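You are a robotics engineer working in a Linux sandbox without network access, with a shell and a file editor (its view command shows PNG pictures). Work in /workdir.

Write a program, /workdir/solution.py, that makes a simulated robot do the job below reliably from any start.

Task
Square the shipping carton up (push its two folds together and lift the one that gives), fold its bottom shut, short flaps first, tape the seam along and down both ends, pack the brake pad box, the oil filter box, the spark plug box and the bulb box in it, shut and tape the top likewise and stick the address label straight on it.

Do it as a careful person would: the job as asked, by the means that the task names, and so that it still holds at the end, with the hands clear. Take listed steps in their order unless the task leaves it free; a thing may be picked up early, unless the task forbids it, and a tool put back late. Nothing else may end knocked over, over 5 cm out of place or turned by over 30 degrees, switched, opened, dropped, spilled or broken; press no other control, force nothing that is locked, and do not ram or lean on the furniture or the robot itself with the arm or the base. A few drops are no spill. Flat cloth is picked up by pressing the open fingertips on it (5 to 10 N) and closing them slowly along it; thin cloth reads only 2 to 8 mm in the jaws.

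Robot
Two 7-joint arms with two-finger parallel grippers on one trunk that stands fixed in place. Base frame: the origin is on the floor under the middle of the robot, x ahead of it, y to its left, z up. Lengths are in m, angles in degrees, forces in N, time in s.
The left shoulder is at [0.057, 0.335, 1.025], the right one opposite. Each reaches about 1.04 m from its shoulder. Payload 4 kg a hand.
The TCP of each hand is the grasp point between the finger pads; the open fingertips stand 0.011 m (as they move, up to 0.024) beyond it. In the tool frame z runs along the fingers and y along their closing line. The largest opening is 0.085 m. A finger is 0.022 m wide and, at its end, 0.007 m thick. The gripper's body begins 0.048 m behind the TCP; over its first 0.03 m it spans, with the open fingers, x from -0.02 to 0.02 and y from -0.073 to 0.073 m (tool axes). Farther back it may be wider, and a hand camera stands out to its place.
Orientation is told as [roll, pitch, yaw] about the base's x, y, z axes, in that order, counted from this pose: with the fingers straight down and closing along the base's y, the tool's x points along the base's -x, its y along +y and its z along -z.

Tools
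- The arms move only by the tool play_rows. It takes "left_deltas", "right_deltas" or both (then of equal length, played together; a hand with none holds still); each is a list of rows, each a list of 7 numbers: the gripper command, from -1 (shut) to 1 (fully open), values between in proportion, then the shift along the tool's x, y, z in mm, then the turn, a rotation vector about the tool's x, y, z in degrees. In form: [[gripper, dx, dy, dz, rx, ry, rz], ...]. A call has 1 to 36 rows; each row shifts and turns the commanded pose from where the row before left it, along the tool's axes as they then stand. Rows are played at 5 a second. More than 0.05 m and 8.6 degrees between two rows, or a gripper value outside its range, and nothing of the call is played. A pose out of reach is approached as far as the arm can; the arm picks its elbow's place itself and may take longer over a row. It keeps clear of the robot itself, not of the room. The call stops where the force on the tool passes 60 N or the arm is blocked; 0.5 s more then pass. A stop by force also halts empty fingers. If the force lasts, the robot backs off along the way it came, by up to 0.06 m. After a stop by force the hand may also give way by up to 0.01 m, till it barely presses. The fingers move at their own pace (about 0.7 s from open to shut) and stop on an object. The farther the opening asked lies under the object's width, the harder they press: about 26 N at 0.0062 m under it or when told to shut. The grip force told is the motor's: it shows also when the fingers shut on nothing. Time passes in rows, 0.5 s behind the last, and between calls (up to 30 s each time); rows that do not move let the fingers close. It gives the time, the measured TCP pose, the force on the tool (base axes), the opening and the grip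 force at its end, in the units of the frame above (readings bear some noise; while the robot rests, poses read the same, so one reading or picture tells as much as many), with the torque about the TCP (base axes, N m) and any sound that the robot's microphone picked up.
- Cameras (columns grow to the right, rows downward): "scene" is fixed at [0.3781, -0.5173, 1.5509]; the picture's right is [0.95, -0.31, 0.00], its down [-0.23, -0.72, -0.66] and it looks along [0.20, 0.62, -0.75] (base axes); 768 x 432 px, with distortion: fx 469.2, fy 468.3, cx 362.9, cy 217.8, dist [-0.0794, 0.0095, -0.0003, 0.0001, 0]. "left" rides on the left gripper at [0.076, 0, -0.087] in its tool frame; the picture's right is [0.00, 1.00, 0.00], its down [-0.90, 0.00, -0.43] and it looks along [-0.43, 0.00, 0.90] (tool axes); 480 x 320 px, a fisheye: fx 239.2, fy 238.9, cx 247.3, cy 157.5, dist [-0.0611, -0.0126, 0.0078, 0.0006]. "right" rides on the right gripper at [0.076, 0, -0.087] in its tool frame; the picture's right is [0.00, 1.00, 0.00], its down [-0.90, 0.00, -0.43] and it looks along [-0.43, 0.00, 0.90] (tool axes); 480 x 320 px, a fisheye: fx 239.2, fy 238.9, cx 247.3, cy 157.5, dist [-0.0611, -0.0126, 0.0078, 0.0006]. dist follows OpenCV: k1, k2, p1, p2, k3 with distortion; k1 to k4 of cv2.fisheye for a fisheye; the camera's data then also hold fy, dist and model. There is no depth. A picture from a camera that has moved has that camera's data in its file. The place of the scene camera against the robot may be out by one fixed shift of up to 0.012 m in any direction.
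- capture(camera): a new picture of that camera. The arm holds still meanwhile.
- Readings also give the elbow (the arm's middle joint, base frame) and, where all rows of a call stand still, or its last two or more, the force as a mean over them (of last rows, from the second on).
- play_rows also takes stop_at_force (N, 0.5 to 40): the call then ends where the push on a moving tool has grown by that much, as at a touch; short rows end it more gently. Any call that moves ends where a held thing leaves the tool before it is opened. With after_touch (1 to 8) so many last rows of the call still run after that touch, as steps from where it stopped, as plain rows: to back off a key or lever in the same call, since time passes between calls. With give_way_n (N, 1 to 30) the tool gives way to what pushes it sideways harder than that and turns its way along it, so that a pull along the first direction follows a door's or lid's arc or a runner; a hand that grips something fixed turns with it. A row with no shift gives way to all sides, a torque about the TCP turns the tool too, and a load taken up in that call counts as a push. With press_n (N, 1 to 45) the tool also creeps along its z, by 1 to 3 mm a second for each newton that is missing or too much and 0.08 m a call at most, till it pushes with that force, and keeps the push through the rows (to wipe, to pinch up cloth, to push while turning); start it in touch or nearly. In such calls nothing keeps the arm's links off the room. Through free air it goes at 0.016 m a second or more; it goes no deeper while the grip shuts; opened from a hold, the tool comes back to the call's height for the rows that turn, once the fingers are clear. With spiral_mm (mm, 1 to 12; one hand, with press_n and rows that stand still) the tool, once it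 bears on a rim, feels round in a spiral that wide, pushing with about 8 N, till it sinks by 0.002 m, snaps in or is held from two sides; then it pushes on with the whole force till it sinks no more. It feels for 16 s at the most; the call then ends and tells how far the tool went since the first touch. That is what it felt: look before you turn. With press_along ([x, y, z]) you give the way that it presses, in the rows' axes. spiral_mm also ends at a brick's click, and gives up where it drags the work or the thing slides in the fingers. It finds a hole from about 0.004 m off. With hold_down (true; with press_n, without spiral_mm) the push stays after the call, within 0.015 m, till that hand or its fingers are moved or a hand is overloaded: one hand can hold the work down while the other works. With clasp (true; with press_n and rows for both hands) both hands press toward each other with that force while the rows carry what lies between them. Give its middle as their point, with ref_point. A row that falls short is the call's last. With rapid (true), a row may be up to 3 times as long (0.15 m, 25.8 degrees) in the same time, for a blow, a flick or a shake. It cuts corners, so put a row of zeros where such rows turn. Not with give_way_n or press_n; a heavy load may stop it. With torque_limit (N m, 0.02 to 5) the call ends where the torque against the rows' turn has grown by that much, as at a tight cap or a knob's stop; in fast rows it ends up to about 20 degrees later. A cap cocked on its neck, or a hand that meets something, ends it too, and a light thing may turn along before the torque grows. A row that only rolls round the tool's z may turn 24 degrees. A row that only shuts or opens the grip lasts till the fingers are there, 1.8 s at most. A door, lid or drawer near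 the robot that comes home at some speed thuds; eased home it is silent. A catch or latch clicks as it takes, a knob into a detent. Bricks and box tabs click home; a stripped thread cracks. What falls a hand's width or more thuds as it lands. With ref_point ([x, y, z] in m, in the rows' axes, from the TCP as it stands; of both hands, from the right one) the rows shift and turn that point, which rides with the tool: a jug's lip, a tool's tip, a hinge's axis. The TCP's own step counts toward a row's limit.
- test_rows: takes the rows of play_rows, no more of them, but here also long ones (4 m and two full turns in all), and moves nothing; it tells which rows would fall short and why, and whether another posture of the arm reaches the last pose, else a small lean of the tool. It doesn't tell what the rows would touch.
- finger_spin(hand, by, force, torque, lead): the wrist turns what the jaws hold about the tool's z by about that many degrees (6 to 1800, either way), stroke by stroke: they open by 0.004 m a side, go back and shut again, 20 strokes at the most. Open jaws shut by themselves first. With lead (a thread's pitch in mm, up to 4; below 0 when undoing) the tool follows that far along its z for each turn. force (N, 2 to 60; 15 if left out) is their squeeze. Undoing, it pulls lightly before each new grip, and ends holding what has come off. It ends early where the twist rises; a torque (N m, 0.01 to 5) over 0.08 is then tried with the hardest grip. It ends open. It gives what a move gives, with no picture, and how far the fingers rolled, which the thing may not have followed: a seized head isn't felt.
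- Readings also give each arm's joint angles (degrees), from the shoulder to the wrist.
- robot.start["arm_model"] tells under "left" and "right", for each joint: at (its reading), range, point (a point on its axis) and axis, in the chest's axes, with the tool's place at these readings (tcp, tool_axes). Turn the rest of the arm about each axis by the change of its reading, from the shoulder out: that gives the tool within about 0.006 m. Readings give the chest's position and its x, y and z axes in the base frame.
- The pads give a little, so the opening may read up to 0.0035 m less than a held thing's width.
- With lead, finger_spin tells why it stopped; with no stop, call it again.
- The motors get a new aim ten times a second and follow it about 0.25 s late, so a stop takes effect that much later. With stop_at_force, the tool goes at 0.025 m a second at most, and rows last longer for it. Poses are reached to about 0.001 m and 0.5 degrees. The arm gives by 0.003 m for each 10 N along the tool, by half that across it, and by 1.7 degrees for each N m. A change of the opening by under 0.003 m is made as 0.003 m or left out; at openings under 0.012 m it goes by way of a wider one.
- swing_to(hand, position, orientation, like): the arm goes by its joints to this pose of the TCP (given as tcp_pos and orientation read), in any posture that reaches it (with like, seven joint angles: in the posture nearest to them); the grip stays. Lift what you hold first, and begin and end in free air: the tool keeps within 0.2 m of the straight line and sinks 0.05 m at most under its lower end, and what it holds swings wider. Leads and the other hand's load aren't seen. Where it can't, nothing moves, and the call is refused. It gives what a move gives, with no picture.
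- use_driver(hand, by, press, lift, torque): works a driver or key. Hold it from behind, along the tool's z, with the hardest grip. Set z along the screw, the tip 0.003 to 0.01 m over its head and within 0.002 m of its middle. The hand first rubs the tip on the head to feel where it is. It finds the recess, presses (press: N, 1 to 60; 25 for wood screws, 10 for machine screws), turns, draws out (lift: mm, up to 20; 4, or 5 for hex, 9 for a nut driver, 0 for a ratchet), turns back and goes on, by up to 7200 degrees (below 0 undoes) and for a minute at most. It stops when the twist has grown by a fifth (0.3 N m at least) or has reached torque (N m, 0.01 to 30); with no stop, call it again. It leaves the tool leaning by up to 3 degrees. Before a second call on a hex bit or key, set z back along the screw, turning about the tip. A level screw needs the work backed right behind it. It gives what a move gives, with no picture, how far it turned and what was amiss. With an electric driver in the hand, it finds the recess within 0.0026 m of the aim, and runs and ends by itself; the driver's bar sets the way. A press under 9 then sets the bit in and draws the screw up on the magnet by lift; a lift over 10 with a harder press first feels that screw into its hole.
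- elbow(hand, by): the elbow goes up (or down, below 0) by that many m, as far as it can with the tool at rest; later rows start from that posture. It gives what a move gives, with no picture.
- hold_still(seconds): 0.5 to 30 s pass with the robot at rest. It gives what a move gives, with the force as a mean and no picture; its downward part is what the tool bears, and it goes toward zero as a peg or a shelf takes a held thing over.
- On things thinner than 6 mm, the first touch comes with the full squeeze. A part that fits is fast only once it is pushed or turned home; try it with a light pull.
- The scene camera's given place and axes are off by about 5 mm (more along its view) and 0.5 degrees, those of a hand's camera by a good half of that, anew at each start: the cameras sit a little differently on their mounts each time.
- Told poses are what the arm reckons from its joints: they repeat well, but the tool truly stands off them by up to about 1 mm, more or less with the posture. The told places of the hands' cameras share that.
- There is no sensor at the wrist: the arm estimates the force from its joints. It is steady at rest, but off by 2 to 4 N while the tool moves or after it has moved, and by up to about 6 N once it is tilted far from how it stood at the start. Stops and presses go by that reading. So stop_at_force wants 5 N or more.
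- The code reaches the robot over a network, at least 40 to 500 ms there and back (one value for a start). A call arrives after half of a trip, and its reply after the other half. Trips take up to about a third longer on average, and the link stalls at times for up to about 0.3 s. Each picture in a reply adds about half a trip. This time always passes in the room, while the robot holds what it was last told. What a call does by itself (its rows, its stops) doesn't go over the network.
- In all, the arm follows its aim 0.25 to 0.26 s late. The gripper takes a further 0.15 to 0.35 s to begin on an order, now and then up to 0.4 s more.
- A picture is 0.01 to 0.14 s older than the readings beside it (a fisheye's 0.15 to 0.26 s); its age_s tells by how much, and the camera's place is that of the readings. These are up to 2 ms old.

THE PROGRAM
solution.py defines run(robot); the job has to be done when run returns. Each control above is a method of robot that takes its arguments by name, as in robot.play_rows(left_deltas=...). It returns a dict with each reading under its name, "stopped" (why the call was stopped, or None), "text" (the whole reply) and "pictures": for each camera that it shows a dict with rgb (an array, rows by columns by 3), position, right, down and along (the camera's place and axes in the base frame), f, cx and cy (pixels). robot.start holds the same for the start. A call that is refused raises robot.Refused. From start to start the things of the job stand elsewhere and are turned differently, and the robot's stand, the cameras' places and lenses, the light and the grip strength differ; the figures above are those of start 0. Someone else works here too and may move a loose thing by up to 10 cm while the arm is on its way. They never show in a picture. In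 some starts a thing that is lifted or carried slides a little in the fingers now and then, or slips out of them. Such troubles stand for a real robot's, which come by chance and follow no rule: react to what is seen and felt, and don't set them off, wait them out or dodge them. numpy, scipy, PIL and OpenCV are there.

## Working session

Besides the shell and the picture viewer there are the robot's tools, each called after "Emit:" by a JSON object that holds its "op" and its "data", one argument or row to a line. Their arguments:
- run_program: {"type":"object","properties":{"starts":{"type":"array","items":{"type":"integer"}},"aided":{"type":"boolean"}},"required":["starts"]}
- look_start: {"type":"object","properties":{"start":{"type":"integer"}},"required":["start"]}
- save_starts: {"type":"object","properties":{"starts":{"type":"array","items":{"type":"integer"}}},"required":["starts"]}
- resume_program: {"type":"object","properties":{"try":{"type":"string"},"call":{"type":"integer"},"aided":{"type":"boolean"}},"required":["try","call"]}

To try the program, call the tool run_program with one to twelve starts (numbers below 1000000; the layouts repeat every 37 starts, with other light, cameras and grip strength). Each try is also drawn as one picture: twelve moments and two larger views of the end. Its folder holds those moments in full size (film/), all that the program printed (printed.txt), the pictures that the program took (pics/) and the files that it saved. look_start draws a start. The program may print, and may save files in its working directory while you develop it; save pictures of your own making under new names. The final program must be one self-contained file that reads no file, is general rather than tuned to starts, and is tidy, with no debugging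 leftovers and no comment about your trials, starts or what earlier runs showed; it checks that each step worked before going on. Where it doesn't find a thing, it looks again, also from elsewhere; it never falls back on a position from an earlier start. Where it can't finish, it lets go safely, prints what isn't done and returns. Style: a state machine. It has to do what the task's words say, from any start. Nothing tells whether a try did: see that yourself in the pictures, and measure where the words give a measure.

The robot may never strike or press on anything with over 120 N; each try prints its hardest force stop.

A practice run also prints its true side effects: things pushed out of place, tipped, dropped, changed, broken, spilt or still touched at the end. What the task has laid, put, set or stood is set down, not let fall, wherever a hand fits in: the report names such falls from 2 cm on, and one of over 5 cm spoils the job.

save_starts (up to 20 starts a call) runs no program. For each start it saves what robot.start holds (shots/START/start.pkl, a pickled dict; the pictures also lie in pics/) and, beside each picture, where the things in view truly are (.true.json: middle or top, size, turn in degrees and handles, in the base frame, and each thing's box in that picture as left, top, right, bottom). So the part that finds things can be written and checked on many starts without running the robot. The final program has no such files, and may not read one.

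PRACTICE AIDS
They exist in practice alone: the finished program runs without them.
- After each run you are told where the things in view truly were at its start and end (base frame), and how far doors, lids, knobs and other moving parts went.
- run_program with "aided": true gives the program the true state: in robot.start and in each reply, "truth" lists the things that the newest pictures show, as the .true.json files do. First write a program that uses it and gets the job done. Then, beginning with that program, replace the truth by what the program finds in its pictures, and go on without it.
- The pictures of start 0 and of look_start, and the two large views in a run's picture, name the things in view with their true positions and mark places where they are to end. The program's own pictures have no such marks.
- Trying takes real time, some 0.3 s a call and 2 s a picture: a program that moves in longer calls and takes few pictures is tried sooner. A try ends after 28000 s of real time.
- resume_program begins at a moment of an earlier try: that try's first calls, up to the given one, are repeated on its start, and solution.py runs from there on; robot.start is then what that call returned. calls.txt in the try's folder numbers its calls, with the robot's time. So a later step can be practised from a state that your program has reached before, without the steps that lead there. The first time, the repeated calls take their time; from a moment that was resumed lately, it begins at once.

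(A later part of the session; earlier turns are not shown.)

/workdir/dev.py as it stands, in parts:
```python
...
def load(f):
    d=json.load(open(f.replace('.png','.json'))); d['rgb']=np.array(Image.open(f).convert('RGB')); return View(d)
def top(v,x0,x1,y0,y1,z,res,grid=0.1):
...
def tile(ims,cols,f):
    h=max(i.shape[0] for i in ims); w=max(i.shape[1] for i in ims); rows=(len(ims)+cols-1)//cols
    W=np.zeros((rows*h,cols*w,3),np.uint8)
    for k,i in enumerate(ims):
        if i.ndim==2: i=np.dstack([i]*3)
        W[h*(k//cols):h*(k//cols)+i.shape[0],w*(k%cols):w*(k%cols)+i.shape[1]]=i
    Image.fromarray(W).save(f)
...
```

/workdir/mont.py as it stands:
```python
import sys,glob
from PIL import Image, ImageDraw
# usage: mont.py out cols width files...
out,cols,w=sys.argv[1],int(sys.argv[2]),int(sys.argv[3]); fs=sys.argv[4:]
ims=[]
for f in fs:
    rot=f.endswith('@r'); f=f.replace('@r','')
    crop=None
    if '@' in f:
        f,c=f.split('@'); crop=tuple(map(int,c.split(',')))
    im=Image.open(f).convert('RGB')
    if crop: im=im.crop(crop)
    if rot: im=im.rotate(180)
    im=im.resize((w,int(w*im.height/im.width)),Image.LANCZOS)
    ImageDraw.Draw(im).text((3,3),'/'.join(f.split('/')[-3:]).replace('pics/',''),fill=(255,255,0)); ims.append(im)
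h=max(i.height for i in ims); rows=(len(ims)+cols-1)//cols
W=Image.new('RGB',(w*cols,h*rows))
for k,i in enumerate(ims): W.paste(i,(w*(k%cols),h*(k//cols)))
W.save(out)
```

View /workdir/v/a.png

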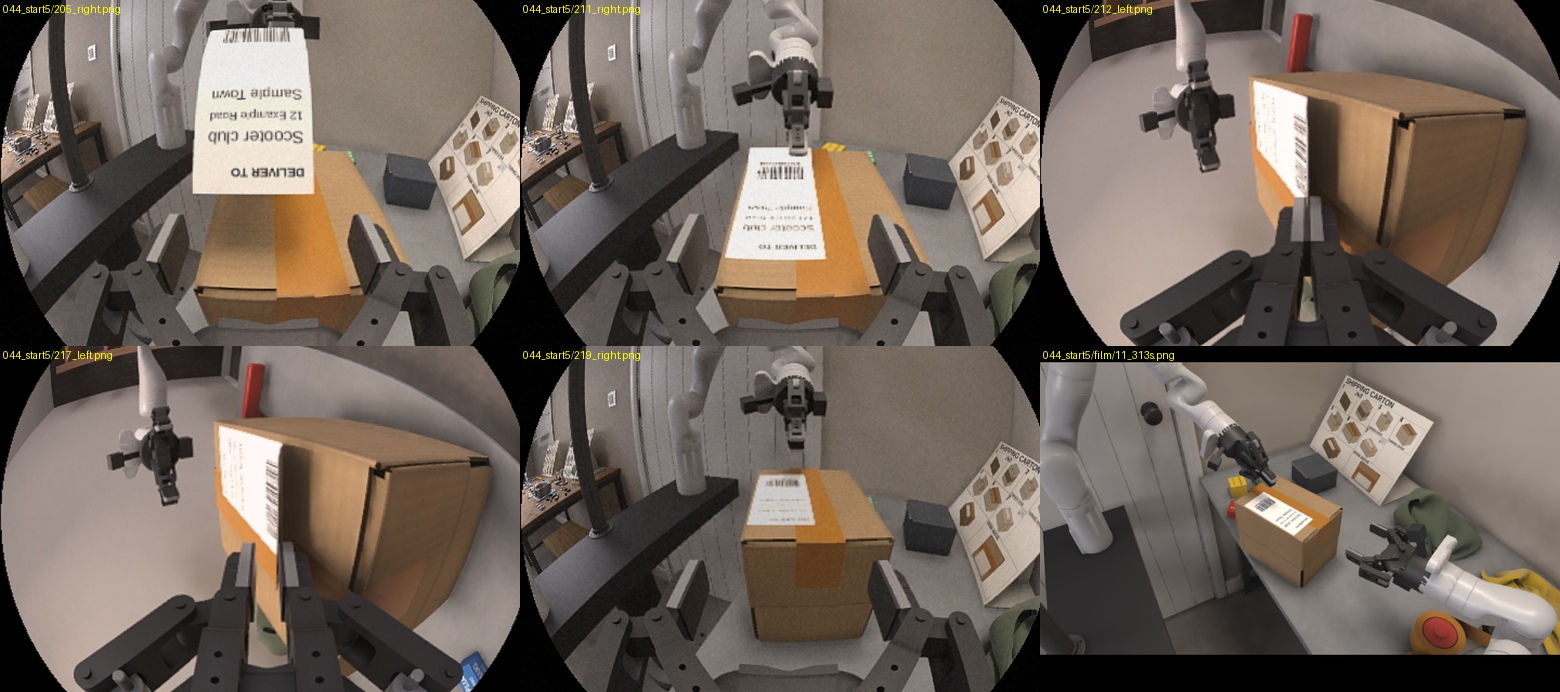

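```bash
cd /workdir && cat > t.py <<'E'
exec(open('dev.py').read())
ims=[]
for n in (0,2,4,7,8,11,13,14,17,19,20,21,24,25,32,33,35,36):
    v=load(glob.glob('shots/%d/pics/*scene.png'%n)[0]); im=top(v,0.35,1.05,-0.55,0.6,0.74,0.0022); cv2.putText(im,str(n),(40,20),0,0.6,(255,255,255)); ims.append(im)
tile(ims,3,'v/a.png')
E
python3 t.py
```

```text
(no output)
```

View /workdir/v/a.png

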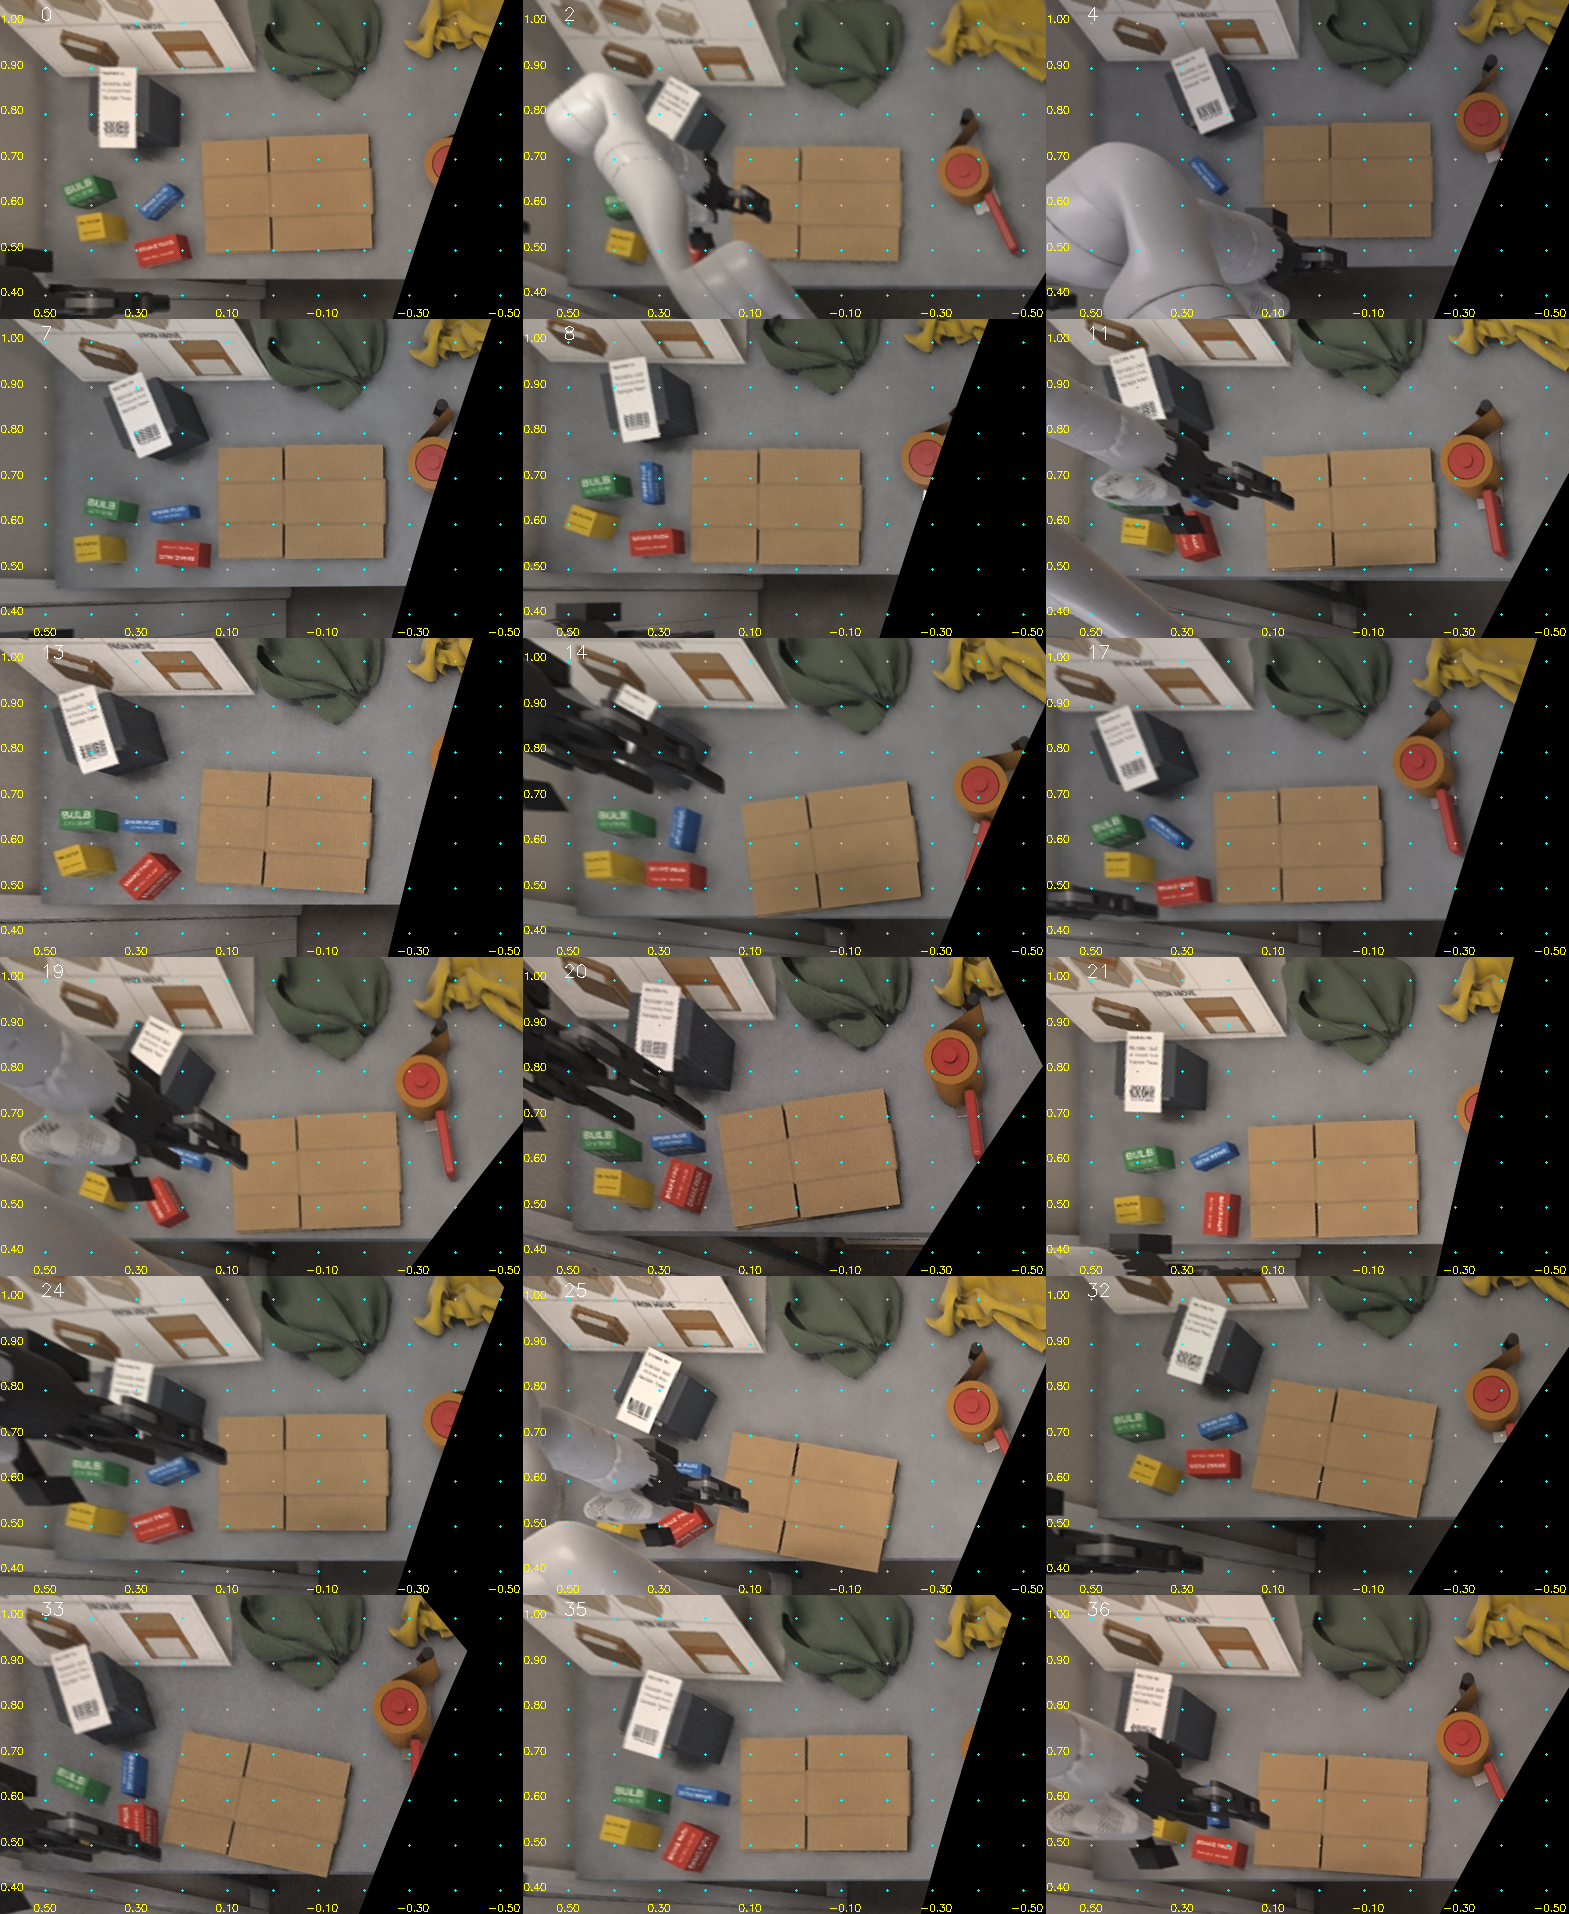

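```bash
cd /workdir && cat > t.py <<'E'
exec(open('dev.py').read())
ims=[]
for n in (1,4,8,13,20,21,25,32):
  for c in ('left','right'):
    v=load(glob.glob('shots/%d/pics/*%s.png'%(n,c))[0]); ims.append(cv2.resize(v.rgb,(390,260),interpolation=cv2.INTER_AREA))
tile(ims,4,'v/a.png')
E
python3 t.py
```

```text
(no output)
```

View /workdir/v/a.png

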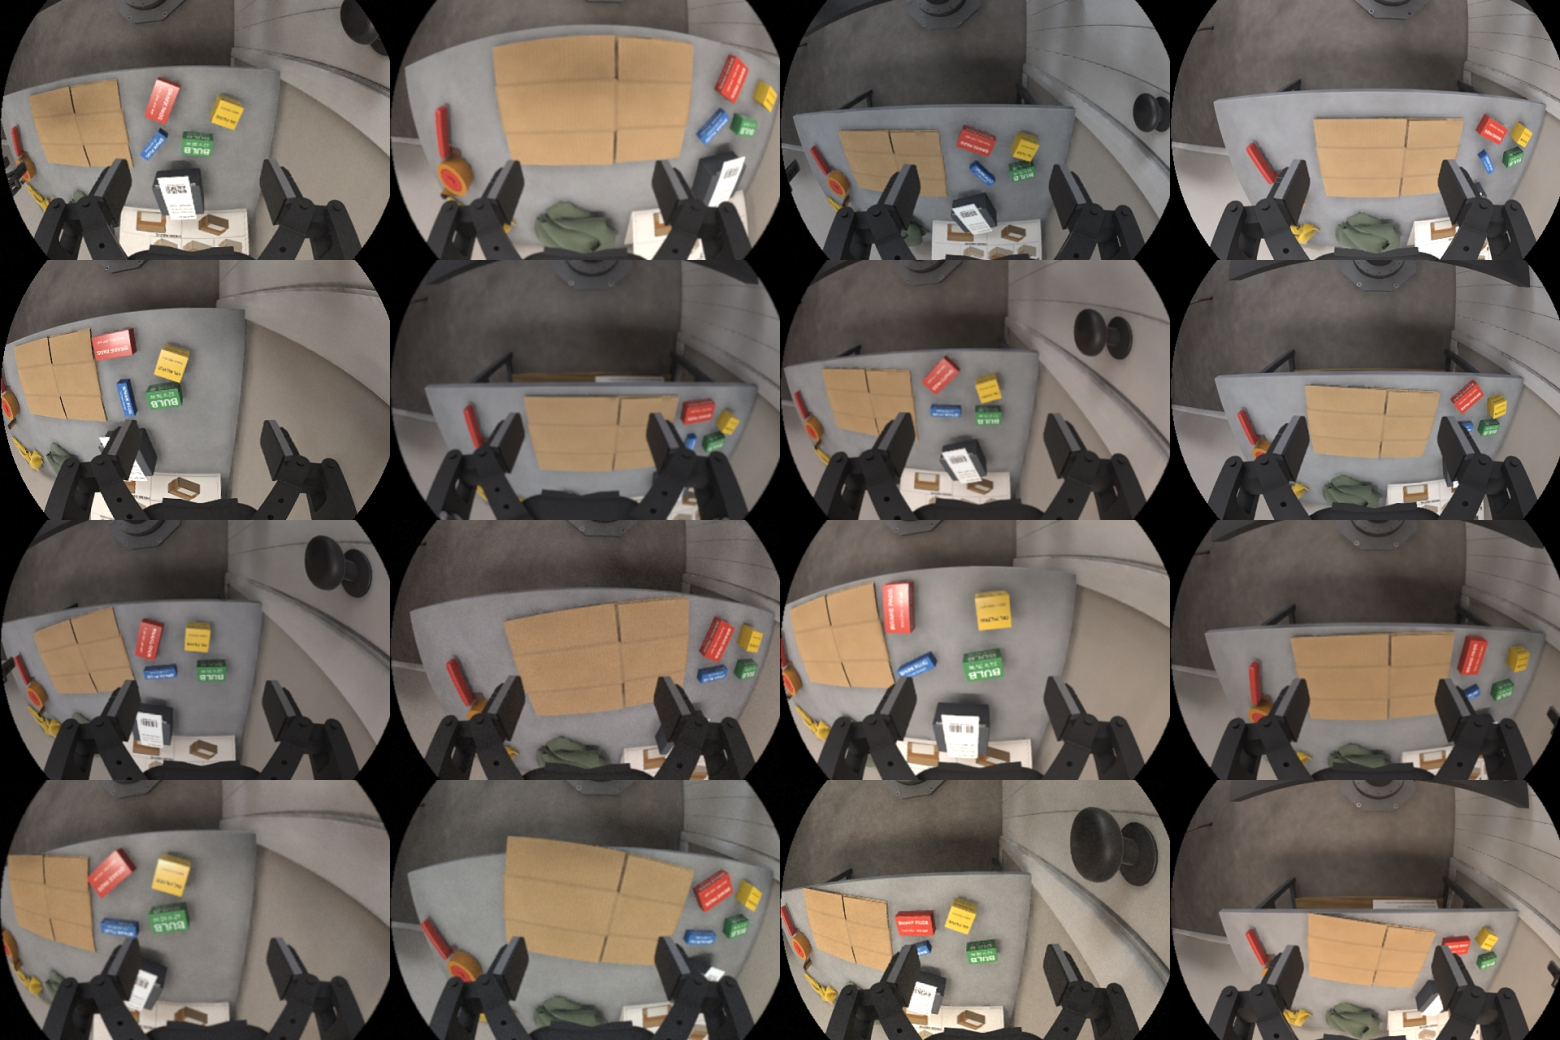

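```bash
cd /workdir; ls; ls src exp; cat src/base.py; cat src/cam.py; cat src/dbg.py; cat mk.sh last.sh
```

```text
crop.py
dev.py
exp
geo.py
last.sh
mk.sh
mont.py
pics
runs
shots
solution.py
src
start0
t.py
v
exp:
e1.py
e10.py
e11.py
e12.py
e13.py
e2.py
e3.py
e4.py
e5.py
e5b.py
e6.py
e7.py
e8.py
e8b.py
e9.py
gun.py
t.py

src:
base.py
cam.py
dbg.py
kin.py
model.py
import re
import numpy as np
import cv2
from scipy.spatial.transform import Rotation as Rot

X, Y, Z = np.eye(3)
HANDS = ('left', 'right')
SIDE = {'left': 1, 'right': -1}
TABLE = 0.740
MAX_STRAIN = 10
DOWN = np.diag([-1.0, 1.0, -1.0])
def vec(*a): return np.array(a, float)
def rpy(r, p, y):
    return Rot.from_euler('xyz', [r, p, y], degrees=True).as_matrix() @ DOWN
def to_rpy(R):
    return Rot.from_matrix(R @ DOWN.T).as_euler('xyz', degrees=True)
def unit(v):
    v = np.asarray(v, float); return v / np.linalg.norm(v)
def sind(a): return np.sin(np.radians(a))
def cosd(a): return np.cos(np.radians(a))
def skew(a):
    return np.array([[0, -a[2], a[1]], [a[2], 0, -a[0]], [-a[1], a[0], 0]])
def turn(axis, deg):
    K = skew(unit(axis))
    return np.eye(3) + sind(deg) * K + (1 - cosd(deg)) * K @ K
def wrap(deg, period=360): return (np.asarray(deg) + period / 2) % period - period / 2
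def rotvec(R): return cv2.Rodrigues(R)[0].ravel()
def axes(z, x):
    z = unit(z); x = np.asarray(x, float); x = unit(x - z * (x @ z))
    return np.column_stack([x, np.cross(z, x), z])
class Pose:
    def __init__(s, p, R=np.eye(3), w=None):
        s.p, s.R, s.w = np.array(p, float), np.array(R, float), w
    def __matmul__(s, o):
        if isinstance(o, Pose): return Pose(s.p + s.R @ o.p, s.R @ o.R, o.w if o.w is not None else s.w)
        return s.p + np.asarray(o, float) @ s.R.T
    def inv(s): return Pose(-s.R.T @ s.p, s.R.T)
    def __add__(s, d): return Pose(s.p + d, s.R, s.w)
    def back(s, d): return s + -d * s.R[:, 2]
    def jaws(s, w): return Pose(s.p, s.R, w)
    def about(s, point, axis, deg):
        T = turn(axis, deg); return Pose(point + T @ (s.p - point), T @ s.R, s.w)
    def __repr__(s): return '<%s %s>' % (np.round(s.p, 4).tolist(), np.round(Rot.from_matrix(s.R).as_euler('xyz', degrees=True), 1).tolist())
def steps(a, b, shift, angle):
    turned = np.degrees(Rot.from_matrix(a.R.T @ b.R).magnitude())
    return max(1, int(np.ceil(max(np.linalg.norm(b.p - a.p) / shift, turned / angle) - 1e-6)))
def between(a, b, n):
    rv = Rot.from_matrix(a.R.T @ b.R).as_rotvec()
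    return [Pose(a.p + (b.p - a.p) * k / n, a.R @ Rot.from_rotvec(rv * k / n).as_matrix(), a.w if b.w is None else b.w) for k in range(1, n + 1)]
def tip_reach(w):
    return 0.024 - 0.057 * (1 - np.sqrt(1 - ((w / 2 - 0.006) / 0.057) ** 2))
def tip_at(point, R, w, x=0.0, y=0.0):
    """Pose that puts the fingertip point (x, y in the tool frame, at the tips' end) at `point`."""
    return Pose(np.asarray(point, float) - R @ vec(x, y, tip_reach(w)), R, w)
CAM_P = np.array([0.076, 0, -0.087])
CAM_R = np.column_stack([[0, 1, 0], unit([-0.903, 0, -0.43]), unit([-0.43, 0, 0.903])])
def cam_pose(eye, target, down):
    a = unit(np.array(target, float) - eye); d = np.array(down, float); d = unit(d - a * (d @ a))
    R = np.column_stack([np.cross(d, a), d, a]) @ CAM_R.T
    return Pose(np.array(eye) - R @ CAM_P, R)
class Stopped(Exception): pass
class Bot:
    def __init__(s, robot):
        s.r = robot; s.last = robot.start; s.holding = set()
        s.kin = {h: Kin(MODEL or robot.start, h) for h in HANDS}
        s.cmd = {h: s.pose(h) for h in HANDS}
        for h in HANDS:
            if s.last[h + '_grasp_force'] > 15: s.cmd[h].w = 0.0
    def pose(s, h):
        return Pose(s.last[h + '_tcp_pos'], rpy(*s.last[h + '_orientation']), min(0.085, s.last[h + '_gripper_width']))
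    def force(s, h): return np.array(s.last[h + '_force'])
    def joints(s, h): return np.array(s.last[h + '_joint angles'])
    def sync(s, h): s.cmd[h] = s.pose(h).jaws(s.cmd[h].w)
    def move(s, left=None, right=None, speed=0.2, spin=40, wait=0, **kw):
        ways = {h: ([w] if isinstance(w, Pose) else list(w)) for h, w in zip(HANDS, (left, right)) if w is not None}
        n = max(len(w) for w in ways.values())
        path = {h: [s.cmd[h]] for h in ways}
        for i in range(n):
            legs = {h: (path[h][-1], w[min(i, len(w) - 1)]) for h, w in ways.items()}
            m = max(steps(a, b, speed / 5, spin / 5) for a, b in legs.values())
            for h, (a, b) in legs.items(): path[h] += between(a, b, m)
        for h in ways:
            qs = s.kin[h].trace(s.joints(h), ways[h])
            if s.kin[h].strain(qs and qs[1:]) > max(10, s.kin[h].strain([s.joints(h)])):
                raise Stopped('%s arm: path too awkward %s' % (h, qs and np.round(qs[-1])))
        for p in path.values(): p += [p[-1]] * wait
        total = len(next(iter(path.values()))) - 1
        for i in range(0, total, 36):
            rows = {h + '_deltas': [[float(v) for v in (np.clip(b.w / 0.0425 - 1, -1, 1), *(a.R.T @ (b.p - a.p) * 1000), *Rot.from_matrix(a.R.T @ b.R).as_rotvec(degrees=True))]
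                                    for a, b in zip(p[i:i + 36], p[i + 1:i + 37])] for h, p in path.items()}
            s.last = s.r.play_rows(**rows, **kw)
            why = s.last['stopped']
            row = re.search(r'row (\d+)', why or '')
            k = min(i + (int(row[1]) if row else 36), total)
            for h, p in path.items(): s.cmd[h] = p[k]
            tail = [l for l in s.last['text'].split('\n') if not re.match(r'(left|right)(_| joints allow)|clock|chest', l)]
            if tail: print('  !', s.last['clock'], tail)
            if why:
                rest = {h: path[h][k:] if h in path else s.cmd[h] for h in HANDS}
                for h in HANDS: s.sync(h)
                if 'left the tool' in why and not any(h + ' hand' in why for h in s.holding):
                    return s.move(**rest, speed=speed, spin=spin, **kw)
                if 'stop_at_force' in kw: return False
                raise Stopped(why + str([(s.joints(h).tolist(), s.last[h + '_elbow']) for h in HANDS]))
            if 'press_n' in kw or 'give_way_n' in kw:
                for h in path: s.sync(h)
        return True
    def swing(s, h, q, splits=2):
        pose = s.kin[h].fk(q)[0]
        try:
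            s.last = s.r.swing_to(hand=h, position=pose.p.tolist(), orientation=to_rpy(pose.R).tolist(), like=q.tolist())
        except s.r.Refused as e:
            print('  refused', e, np.round(q))
            return splits > 0 and s.swing(h, (q + s.joints(h)) / 2, splits - 1) and s.swing(h, q, splits - 1)
        s.cmd[h] = pose.jaws(s.cmd[h].w)
        print('  swing', h, s.last['clock'], np.round(s.joints(h)), s.last['stopped'] or '')
        return True
    def reach(s, **paths):
        """Brings the hands through free air to the first pose of their paths, in postures fit for the rest."""
        direct = {}
        for h, path in paths.items():
            path = [path] if isinstance(path, Pose) else path
            k = s.kin[h]; c = k.strain(k.trace(s.joints(h), path)); direct[h] = path[0]
            if c > 1.5:
                better = [q for strain, q in k.best_postures(path, s.joints(h)) if strain + 1 < c]
                if not any(s.swing(h, q) for q in better) and c > MAX_STRAIN: raise Stopped('%s arm: out of reach' % h)
        s.move(**direct)
class View:
    """A picture with its camera: maps between base-frame points and pixels."""
    def __init__(s, pic):
        s.rgb = np.asarray(pic['rgb'], np.uint8)
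        s.eye = np.array(pic['position'], float)
        s.R = np.column_stack([pic['right'], pic['down'], pic['along']]).astype(float)
        s.f = np.array([pic['f'], pic.get('fy', pic['f'])], float)
        s.c = np.array([pic['cx'], pic['cy']], float)
        s.dist = np.array(pic.get('dist', np.zeros(5)), float)
        s.fisheye = pic.get('model') == 'fisheye'
    def project(s, P):
        Q = (np.asarray(P, float) - s.eye) @ s.R
        k = s.dist
        if s.fisheye:
            r = np.maximum(np.hypot(Q[..., 0], Q[..., 1]), 1e-9)
            t = np.arctan2(r, Q[..., 2]); t2 = np.minimum(t, 1.3) ** 2
            d = t * (1 + t2 * (k[0] + t2 * (k[1] + t2 * (k[2] + t2 * k[3]))))
            xy = Q[..., :2] * (d / r)[..., None]
        else:
            z = np.maximum(Q[..., 2], 1e-3); x = Q[..., 0] / z; y = Q[..., 1] / z
            r2 = np.minimum(x * x + y * y, 2.0); g = 1 + r2 * (k[0] + r2 * (k[1] + r2 * k[4]))
            xy = np.stack([x * g + 2 * k[2] * x * y + k[3] * (r2 + 2 * x * x), y * g + k[2] * (r2 + 2 * y * y) + 2 * k[3] * x * y], -1)
        return xy * s.f + s.c
    def rays(s, px):
        px = np.asarray(px, float); K = np.array([[s.f[0], 0, s.c[0]], [0, s.f[1], s.c[1]], [0, 0, 1]])
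        und = cv2.fisheye.undistortPoints if s.fisheye else cv2.undistortPoints
        xy = und(px.reshape(-1, 1, 2), K, s.dist).reshape(-1, 2)
        d = np.c_[xy, np.ones(len(xy))] @ s.R.T
        return (d / np.linalg.norm(d, axis=1, keepdims=True)).reshape(px.shape[:-1] + (3,))
    def on_level(s, px, z):
        d = s.rays(px)
        return s.eye + d * ((z - s.eye[2]) / d[..., 2])[..., None]
    def sample(s, P, img=None):
        px = s.project(P).astype(np.float32)
        return cv2.remap(s.rgb if img is None else img, px[..., 0], px[..., 1], cv2.INTER_LINEAR)
np.set_printoptions(precision=4, suppress=True, linewidth=200)
def truth(r): return {t['name'].replace('shipping carton ', ''): t for t in r.get('truth', [])}
def stat(b, tag, hands=HANDS):
    T = truth(b.last)
    s = '%s t=%.1f ' % (tag, b.last['clock'])
    for h in hands:
        s += '| %s e=%s F=%s ' % (h[0], np.round((b.pose(h).p - b.cmd[h].p) * 1000, 1).tolist(), b.last[h + '_force'])
    s += '| ' + ' '.join('%s=%g' % (''.join(w[0] for w in n.replace('back', 'K').split()), t['now']) for n, t in sorted(T.items()) if abs(t.get('now', 0)) > 0.5)
    if 'shipping carton' in T: t = T['shipping carton']; s += ' C=%s %g %g' % (t['centre'], t['yaw'], t['tilt'])
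    print(s)
def snap(b, cam):
    r = b.r.capture(camera=cam)
    if 'truth' in r: b.last['truth'] = r['truth']
    return View(r['pictures'][cam])
def arms(b): print([(np.round(b.joints(h)).astype(int).tolist(), np.round(b.last[h + '_elbow'], 2).tolist()) for h in HANDS])
cat src/base.py src/kin.py src/cam.py src/dbg.py src/model.py "$@" > solution.py; python3 -c "import ast;ast.parse(open('solution.py').read())"
# last.sh n [cols] [width]: montage of the newest run's last n pictures and its last film frame
d=$(ls -dt runs/*/ | head -1); tail -1 ${d}calls.txt
python3 mont.py v/a.png ${2:-2} ${3:-640} $(ls ${d}pics/*.png | tail -$1) $(ls ${d}film/*.png | tail -1)
```

```bash
cd /workdir; cat src/kin.py; cat dev.py geo.py
```

```text
class Kin:
    """Kinematics of one arm, to foresee the postures that a path leads through."""

    def __init__(self, start, hand):
        model = start['arm_model'][hand]
        origin, chest = np.array(start['chest position']), np.array(start['chest axes'])
        self.side = SIDE[hand]
        self.at = np.array(model['at'])
        self.lo, self.hi = np.array(model['range']).T
        self.points = np.array(model['point']) @ chest + origin
        self.axes = np.array([unit(a) for a in model['axis']]) @ chest
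        self.tool = Pose(model['tcp'] @ chest + origin, Rot.from_matrix((model['tool_axes'] @ chest).T).as_matrix())
        self.K = np.array([skew(a) for a in self.axes])
        self.K2 = self.K @ self.K

    def fk(self, q):
        """The tool's pose, and a point and the axis of each joint."""
        R, t, points, axes_ = np.eye(3), np.zeros(3), np.empty((7, 3)), np.empty((7, 3))
        d = np.radians(np.asarray(q) - self.at)[:, None, None]
        for i, T in enumerate(np.eye(3) + np.sin(d) * self.K + (1 - np.cos(d)) * self.K2):
            points[i], axes_[i] = R @ self.points[i] + t, R @ self.axes[i]
            R = R @ T
            t = points[i] - R @ self.points[i]
        return Pose(t, R) @ self.tool, points, axes_

    def ik(self, goal, q, fixed=()):
        """The posture nearest to q that reaches the goal, joint limits aside; None if there is none."""
        q = np.array(q, float)
        for _ in range(40):
            tool, points, axes_ = self.fk(q)
            miss = np.r_[goal.p - tool.p, 0.3 * rotvec(goal.R @ tool.R.T)]
            if np.linalg.norm(miss) < 5e-4:
                return q
            J = np.vstack([np.cross(axes_, tool.p - points).T, 0.3 * axes_.T])
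            J[:, list(fixed)] = 0
            dq = np.degrees(J.T @ np.linalg.solve(J @ J.T + 1e-4 * np.eye(6), miss))
            q += dq * min(1, 25 / max(1e-9, abs(dq).max()))
        return None

    def trace(self, q, poses):
        """The postures along the straight legs through the poses; None if the arm can't follow."""
        a, out = self.fk(q)[0], [np.array(q, float)]
        for b in poses:
            for c in between(a, b, steps(a, b, 0.04, 8)):
                out.append(self.ik(c, out[-1]))
                if out[-1] is None:
                    return None
            a = b
        return out

    def strain(self, qs):
        """How awkward the worst of these postures is; from MAX_STRAIN on it is not to be taken."""
        if qs is None:
            return np.inf
        worst = 0
        for q in qs:
            elbow = self.fk(q)[1][3]
            out = self.side * elbow[1]
            room = np.minimum(q - self.lo, self.hi - q)
            cost = np.sum(np.maximum(0, 12 - room) ** 2) / 10 + (q[2] / 70) ** 2 + (q[4] / 130) ** 4
            cost += max(0, 0.2 - out) * 10 + max(0, 1.05 - elbow[2]) * 60
            if self.side > 0:  # a wall stands close to the left arm
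                cost += (max(0, out - 0.33) / 0.019) ** 2
            worst = max(worst, cost)
        return worst

    def postures(self, pose):
        """Postures that reach the pose: the elbow at many places, the wrist either way over."""
        d = pose.p - 0.31 * pose.R[:, 2] - self.points[1]
        seeds = ([-self.side * np.degrees(np.arctan2(d[1], d[0])), 45, 0, 85, a, b, 0]
                 for b in (60, -60) for a in (0, 70, -70))
        middle = next((q for q in (self.ik(pose, s, [2]) for s in seeds) if q is not None), None)
        found = []
        for sweep in (range(0, 91, 10), range(-10, -91, -10)):
            q = middle
            for j3 in sweep:
                if q is None or (q := self.ik(pose, np.r_[q[:2], j3, q[3:]], [2])) is None:
                    break
                found += [wrap(q), wrap(q * [1, 1, 1, 1, 1, -1, 1] + [0, 0, 0, 0, 180, 0, 180])]
        return [q for q in found if self.strain([q]) < MAX_STRAIN]

    def best_postures(self, path, now):
        """(strain, posture) at the path's start, those first that are near and follow it easily."""
        ranked = []
        def price(strain, q): return strain + abs(q - now).max() / 150
        for q in sorted(self.postures(path[0]), key=lambda q: price(self.strain([q]), q)):
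            if len(ranked) > 3 and price(self.strain([q]), q) > price(*ranked[0]):
                break
            strain = self.strain(self.trace(q, path[1:]))
            if strain < MAX_STRAIN:
                ranked = sorted(ranked + [(strain, q)], key=lambda r: price(*r))
        return ranked
exec(open('/workdir/src/base.py').read()); exec(open('/workdir/src/kin.py').read()); exec(open('/workdir/src/cam.py').read())
import pickle, json, glob, sys
from PIL import Image
np.set_printoptions(precision=4,suppress=True,linewidth=170)
def load(f):
    d=json.load(open(f.replace('.png','.json'))); d['rgb']=np.array(Image.open(f).convert('RGB')); return View(d)
def top(v,x0,x1,y0,y1,z,res,grid=0.1):
    xs=np.arange(x1,x0,-res); ys=np.arange(y1,y0,-res)
    X,Y=np.meshgrid(xs,ys,indexing='ij')
    im=v.sample(np.stack([X,Y,np.full_like(X,z)],-1)).copy()
    if grid:
      for x in np.arange(np.ceil(x0/grid)*grid,x1,grid):
        for y in np.arange(np.ceil(y0/grid)*grid,y1,grid):
            cv2.circle(im,(int(round((y1-y)/res)),int(round((x1-x)/res))),1,(0,255,255),-1)
        cv2.putText(im,'%.2f'%x,(0,int((x1-x)/res)),0,0.33,(255,255,0))
      for y in np.arange(np.ceil(y0/grid)*grid,y1,grid*2): cv2.putText(im,'%.2f'%y,(int((y1-y)/res)-12,im.shape[0]-3),0,0.33,(255,255,0))
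    return im
def tile(ims,cols,f):
    h=max(i.shape[0] for i in ims); w=max(i.shape[1] for i in ims); rows=(len(ims)+cols-1)//cols
    W=np.zeros((rows*h,cols*w,3),np.uint8)
    for k,i in enumerate(ims):
        if i.ndim==2: i=np.dstack([i]*3)
        W[h*(k//cols):h*(k//cols)+i.shape[0],w*(k%cols):w*(k%cols)+i.shape[1]]=i
    Image.fromarray(W).save(f)
def truths(n):
    T={}
    for f in glob.glob('/workdir/shots/%d/pics/*.true.json'%n):
        for t in json.load(open(f))['things']: T[t['name']]=t
    return T
from scipy.spatial import cKDTree
def boxpts(lo,hi,h=0.004):
    lo,hi=np.minimum(lo,hi),np.maximum(lo,hi)
    g=[np.linspace(a,b,max(2,int(np.ceil((b-a)/h))+1)) for a,b in zip(lo,hi)]
    P=np.stack(np.meshgrid(*g,indexing='ij'),-1).reshape(-1,3)
    return P[((np.isclose(P,lo))|(np.isclose(P,hi))).any(1)]
def cylpts(c,r,z0,z1,h=0.004):
    a=np.linspace(0,2*np.pi,int(2*np.pi*r/h)+2); out=[]
    for z in np.linspace(z0,z1,int(abs(z1-z0)/h)+2): out.append(np.c_[c[0]+r*np.cos(a),c[1]+r*np.sin(a),a*0+z])
    for z in (z0,z1):
        for q in np.arange(0,r,h): out.append(np.c_[c[0]+q*np.cos(a),c[1]+q*np.sin(a),a*0+z])
    return np.vstack(out)
_H={}
def handpts(w):
    w=round(w,3)
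    if w in _H: return _H[w]
    t=tip_reach(w); d=0.8*(1-w/0.085)
    prof=[(w/2,t-0.04),(w/2,t),(w/2+0.007,t),(w/2+0.009,t-0.03),(w/2+0.028,t-0.045),(w/2+0.031,t-0.051),(0.0356+0.0315*np.cos(d)+0.00376*np.sin(d),-0.0835+0.0315*np.sin(d)-0.00376*np.cos(d)),(0.0375,-0.09)]
    P=[]
    for (y0,z0),(y1,z1) in zip(prof,prof[1:]):
        for f in np.linspace(0,1,12):
            for x in np.linspace(-1,1,6):
                z=z0+(z1-z0)*f
                for s in (1,-1): P.append([x*(0.011 if z>t-0.04 else 0.014),s*(y0+(y1-y0)*f),z])
    for f in np.linspace(0,1,15):
        for x in np.linspace(-0.02,0.02,9):
            for s in (1,-1): P.append([x,s*(0.008+(w/2+0.002-0.008)*f),-0.0775+(t-0.0445+0.0775)*f])
    P=np.vstack([P,boxpts([-0.025,-0.0375,-0.063],[0.025,0.0375,-0.09]),cylpts((0,0),0.0375,-0.085,-0.15),cylpts((0,0),0.04,-0.15,-0.31,0.006),
      boxpts([0.063,-0.015,-0.083],[0.097,0.015,-0.114]),boxpts([-0.031,-0.015,-0.082],[-0.053,0.015,-0.12]),boxpts([0.037,-0.046,-0.14],[0.07,0.046,-0.165])])
    _H[w]=P; return P
GUNPTS=np.vstack([cylpts((0,0),0.012,-0.029,0.027),cylpts((-0.103,0.0605),0.052,-0.029,0.028),boxpts([-0.294,0.0225,-0.015],[-0.162,0.0445,0.015]),boxpts([-0.165,0.01,-0.029],[-0.01,0.03,-0.026]),boxpts([-0.165,0.02,-0.029],[-0.1,0.08,-0.026]),boxpts([-0.02,0.015,-0.029],[-0.011,0.026,0.025])])
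def hp(P): return P@handpts(P.w or 0)
def gap(A,B): return round(float(cKDTree(B).query(A)[0].min())*1000,1)
def armpts(k,q):
    t,P,A=k.fk(q); J=[P[1],P[3],P[5],t.back(0.15).p]
    return np.vstack([np.linspace(a,b,20) for a,b in zip(J,J[1:])])
```

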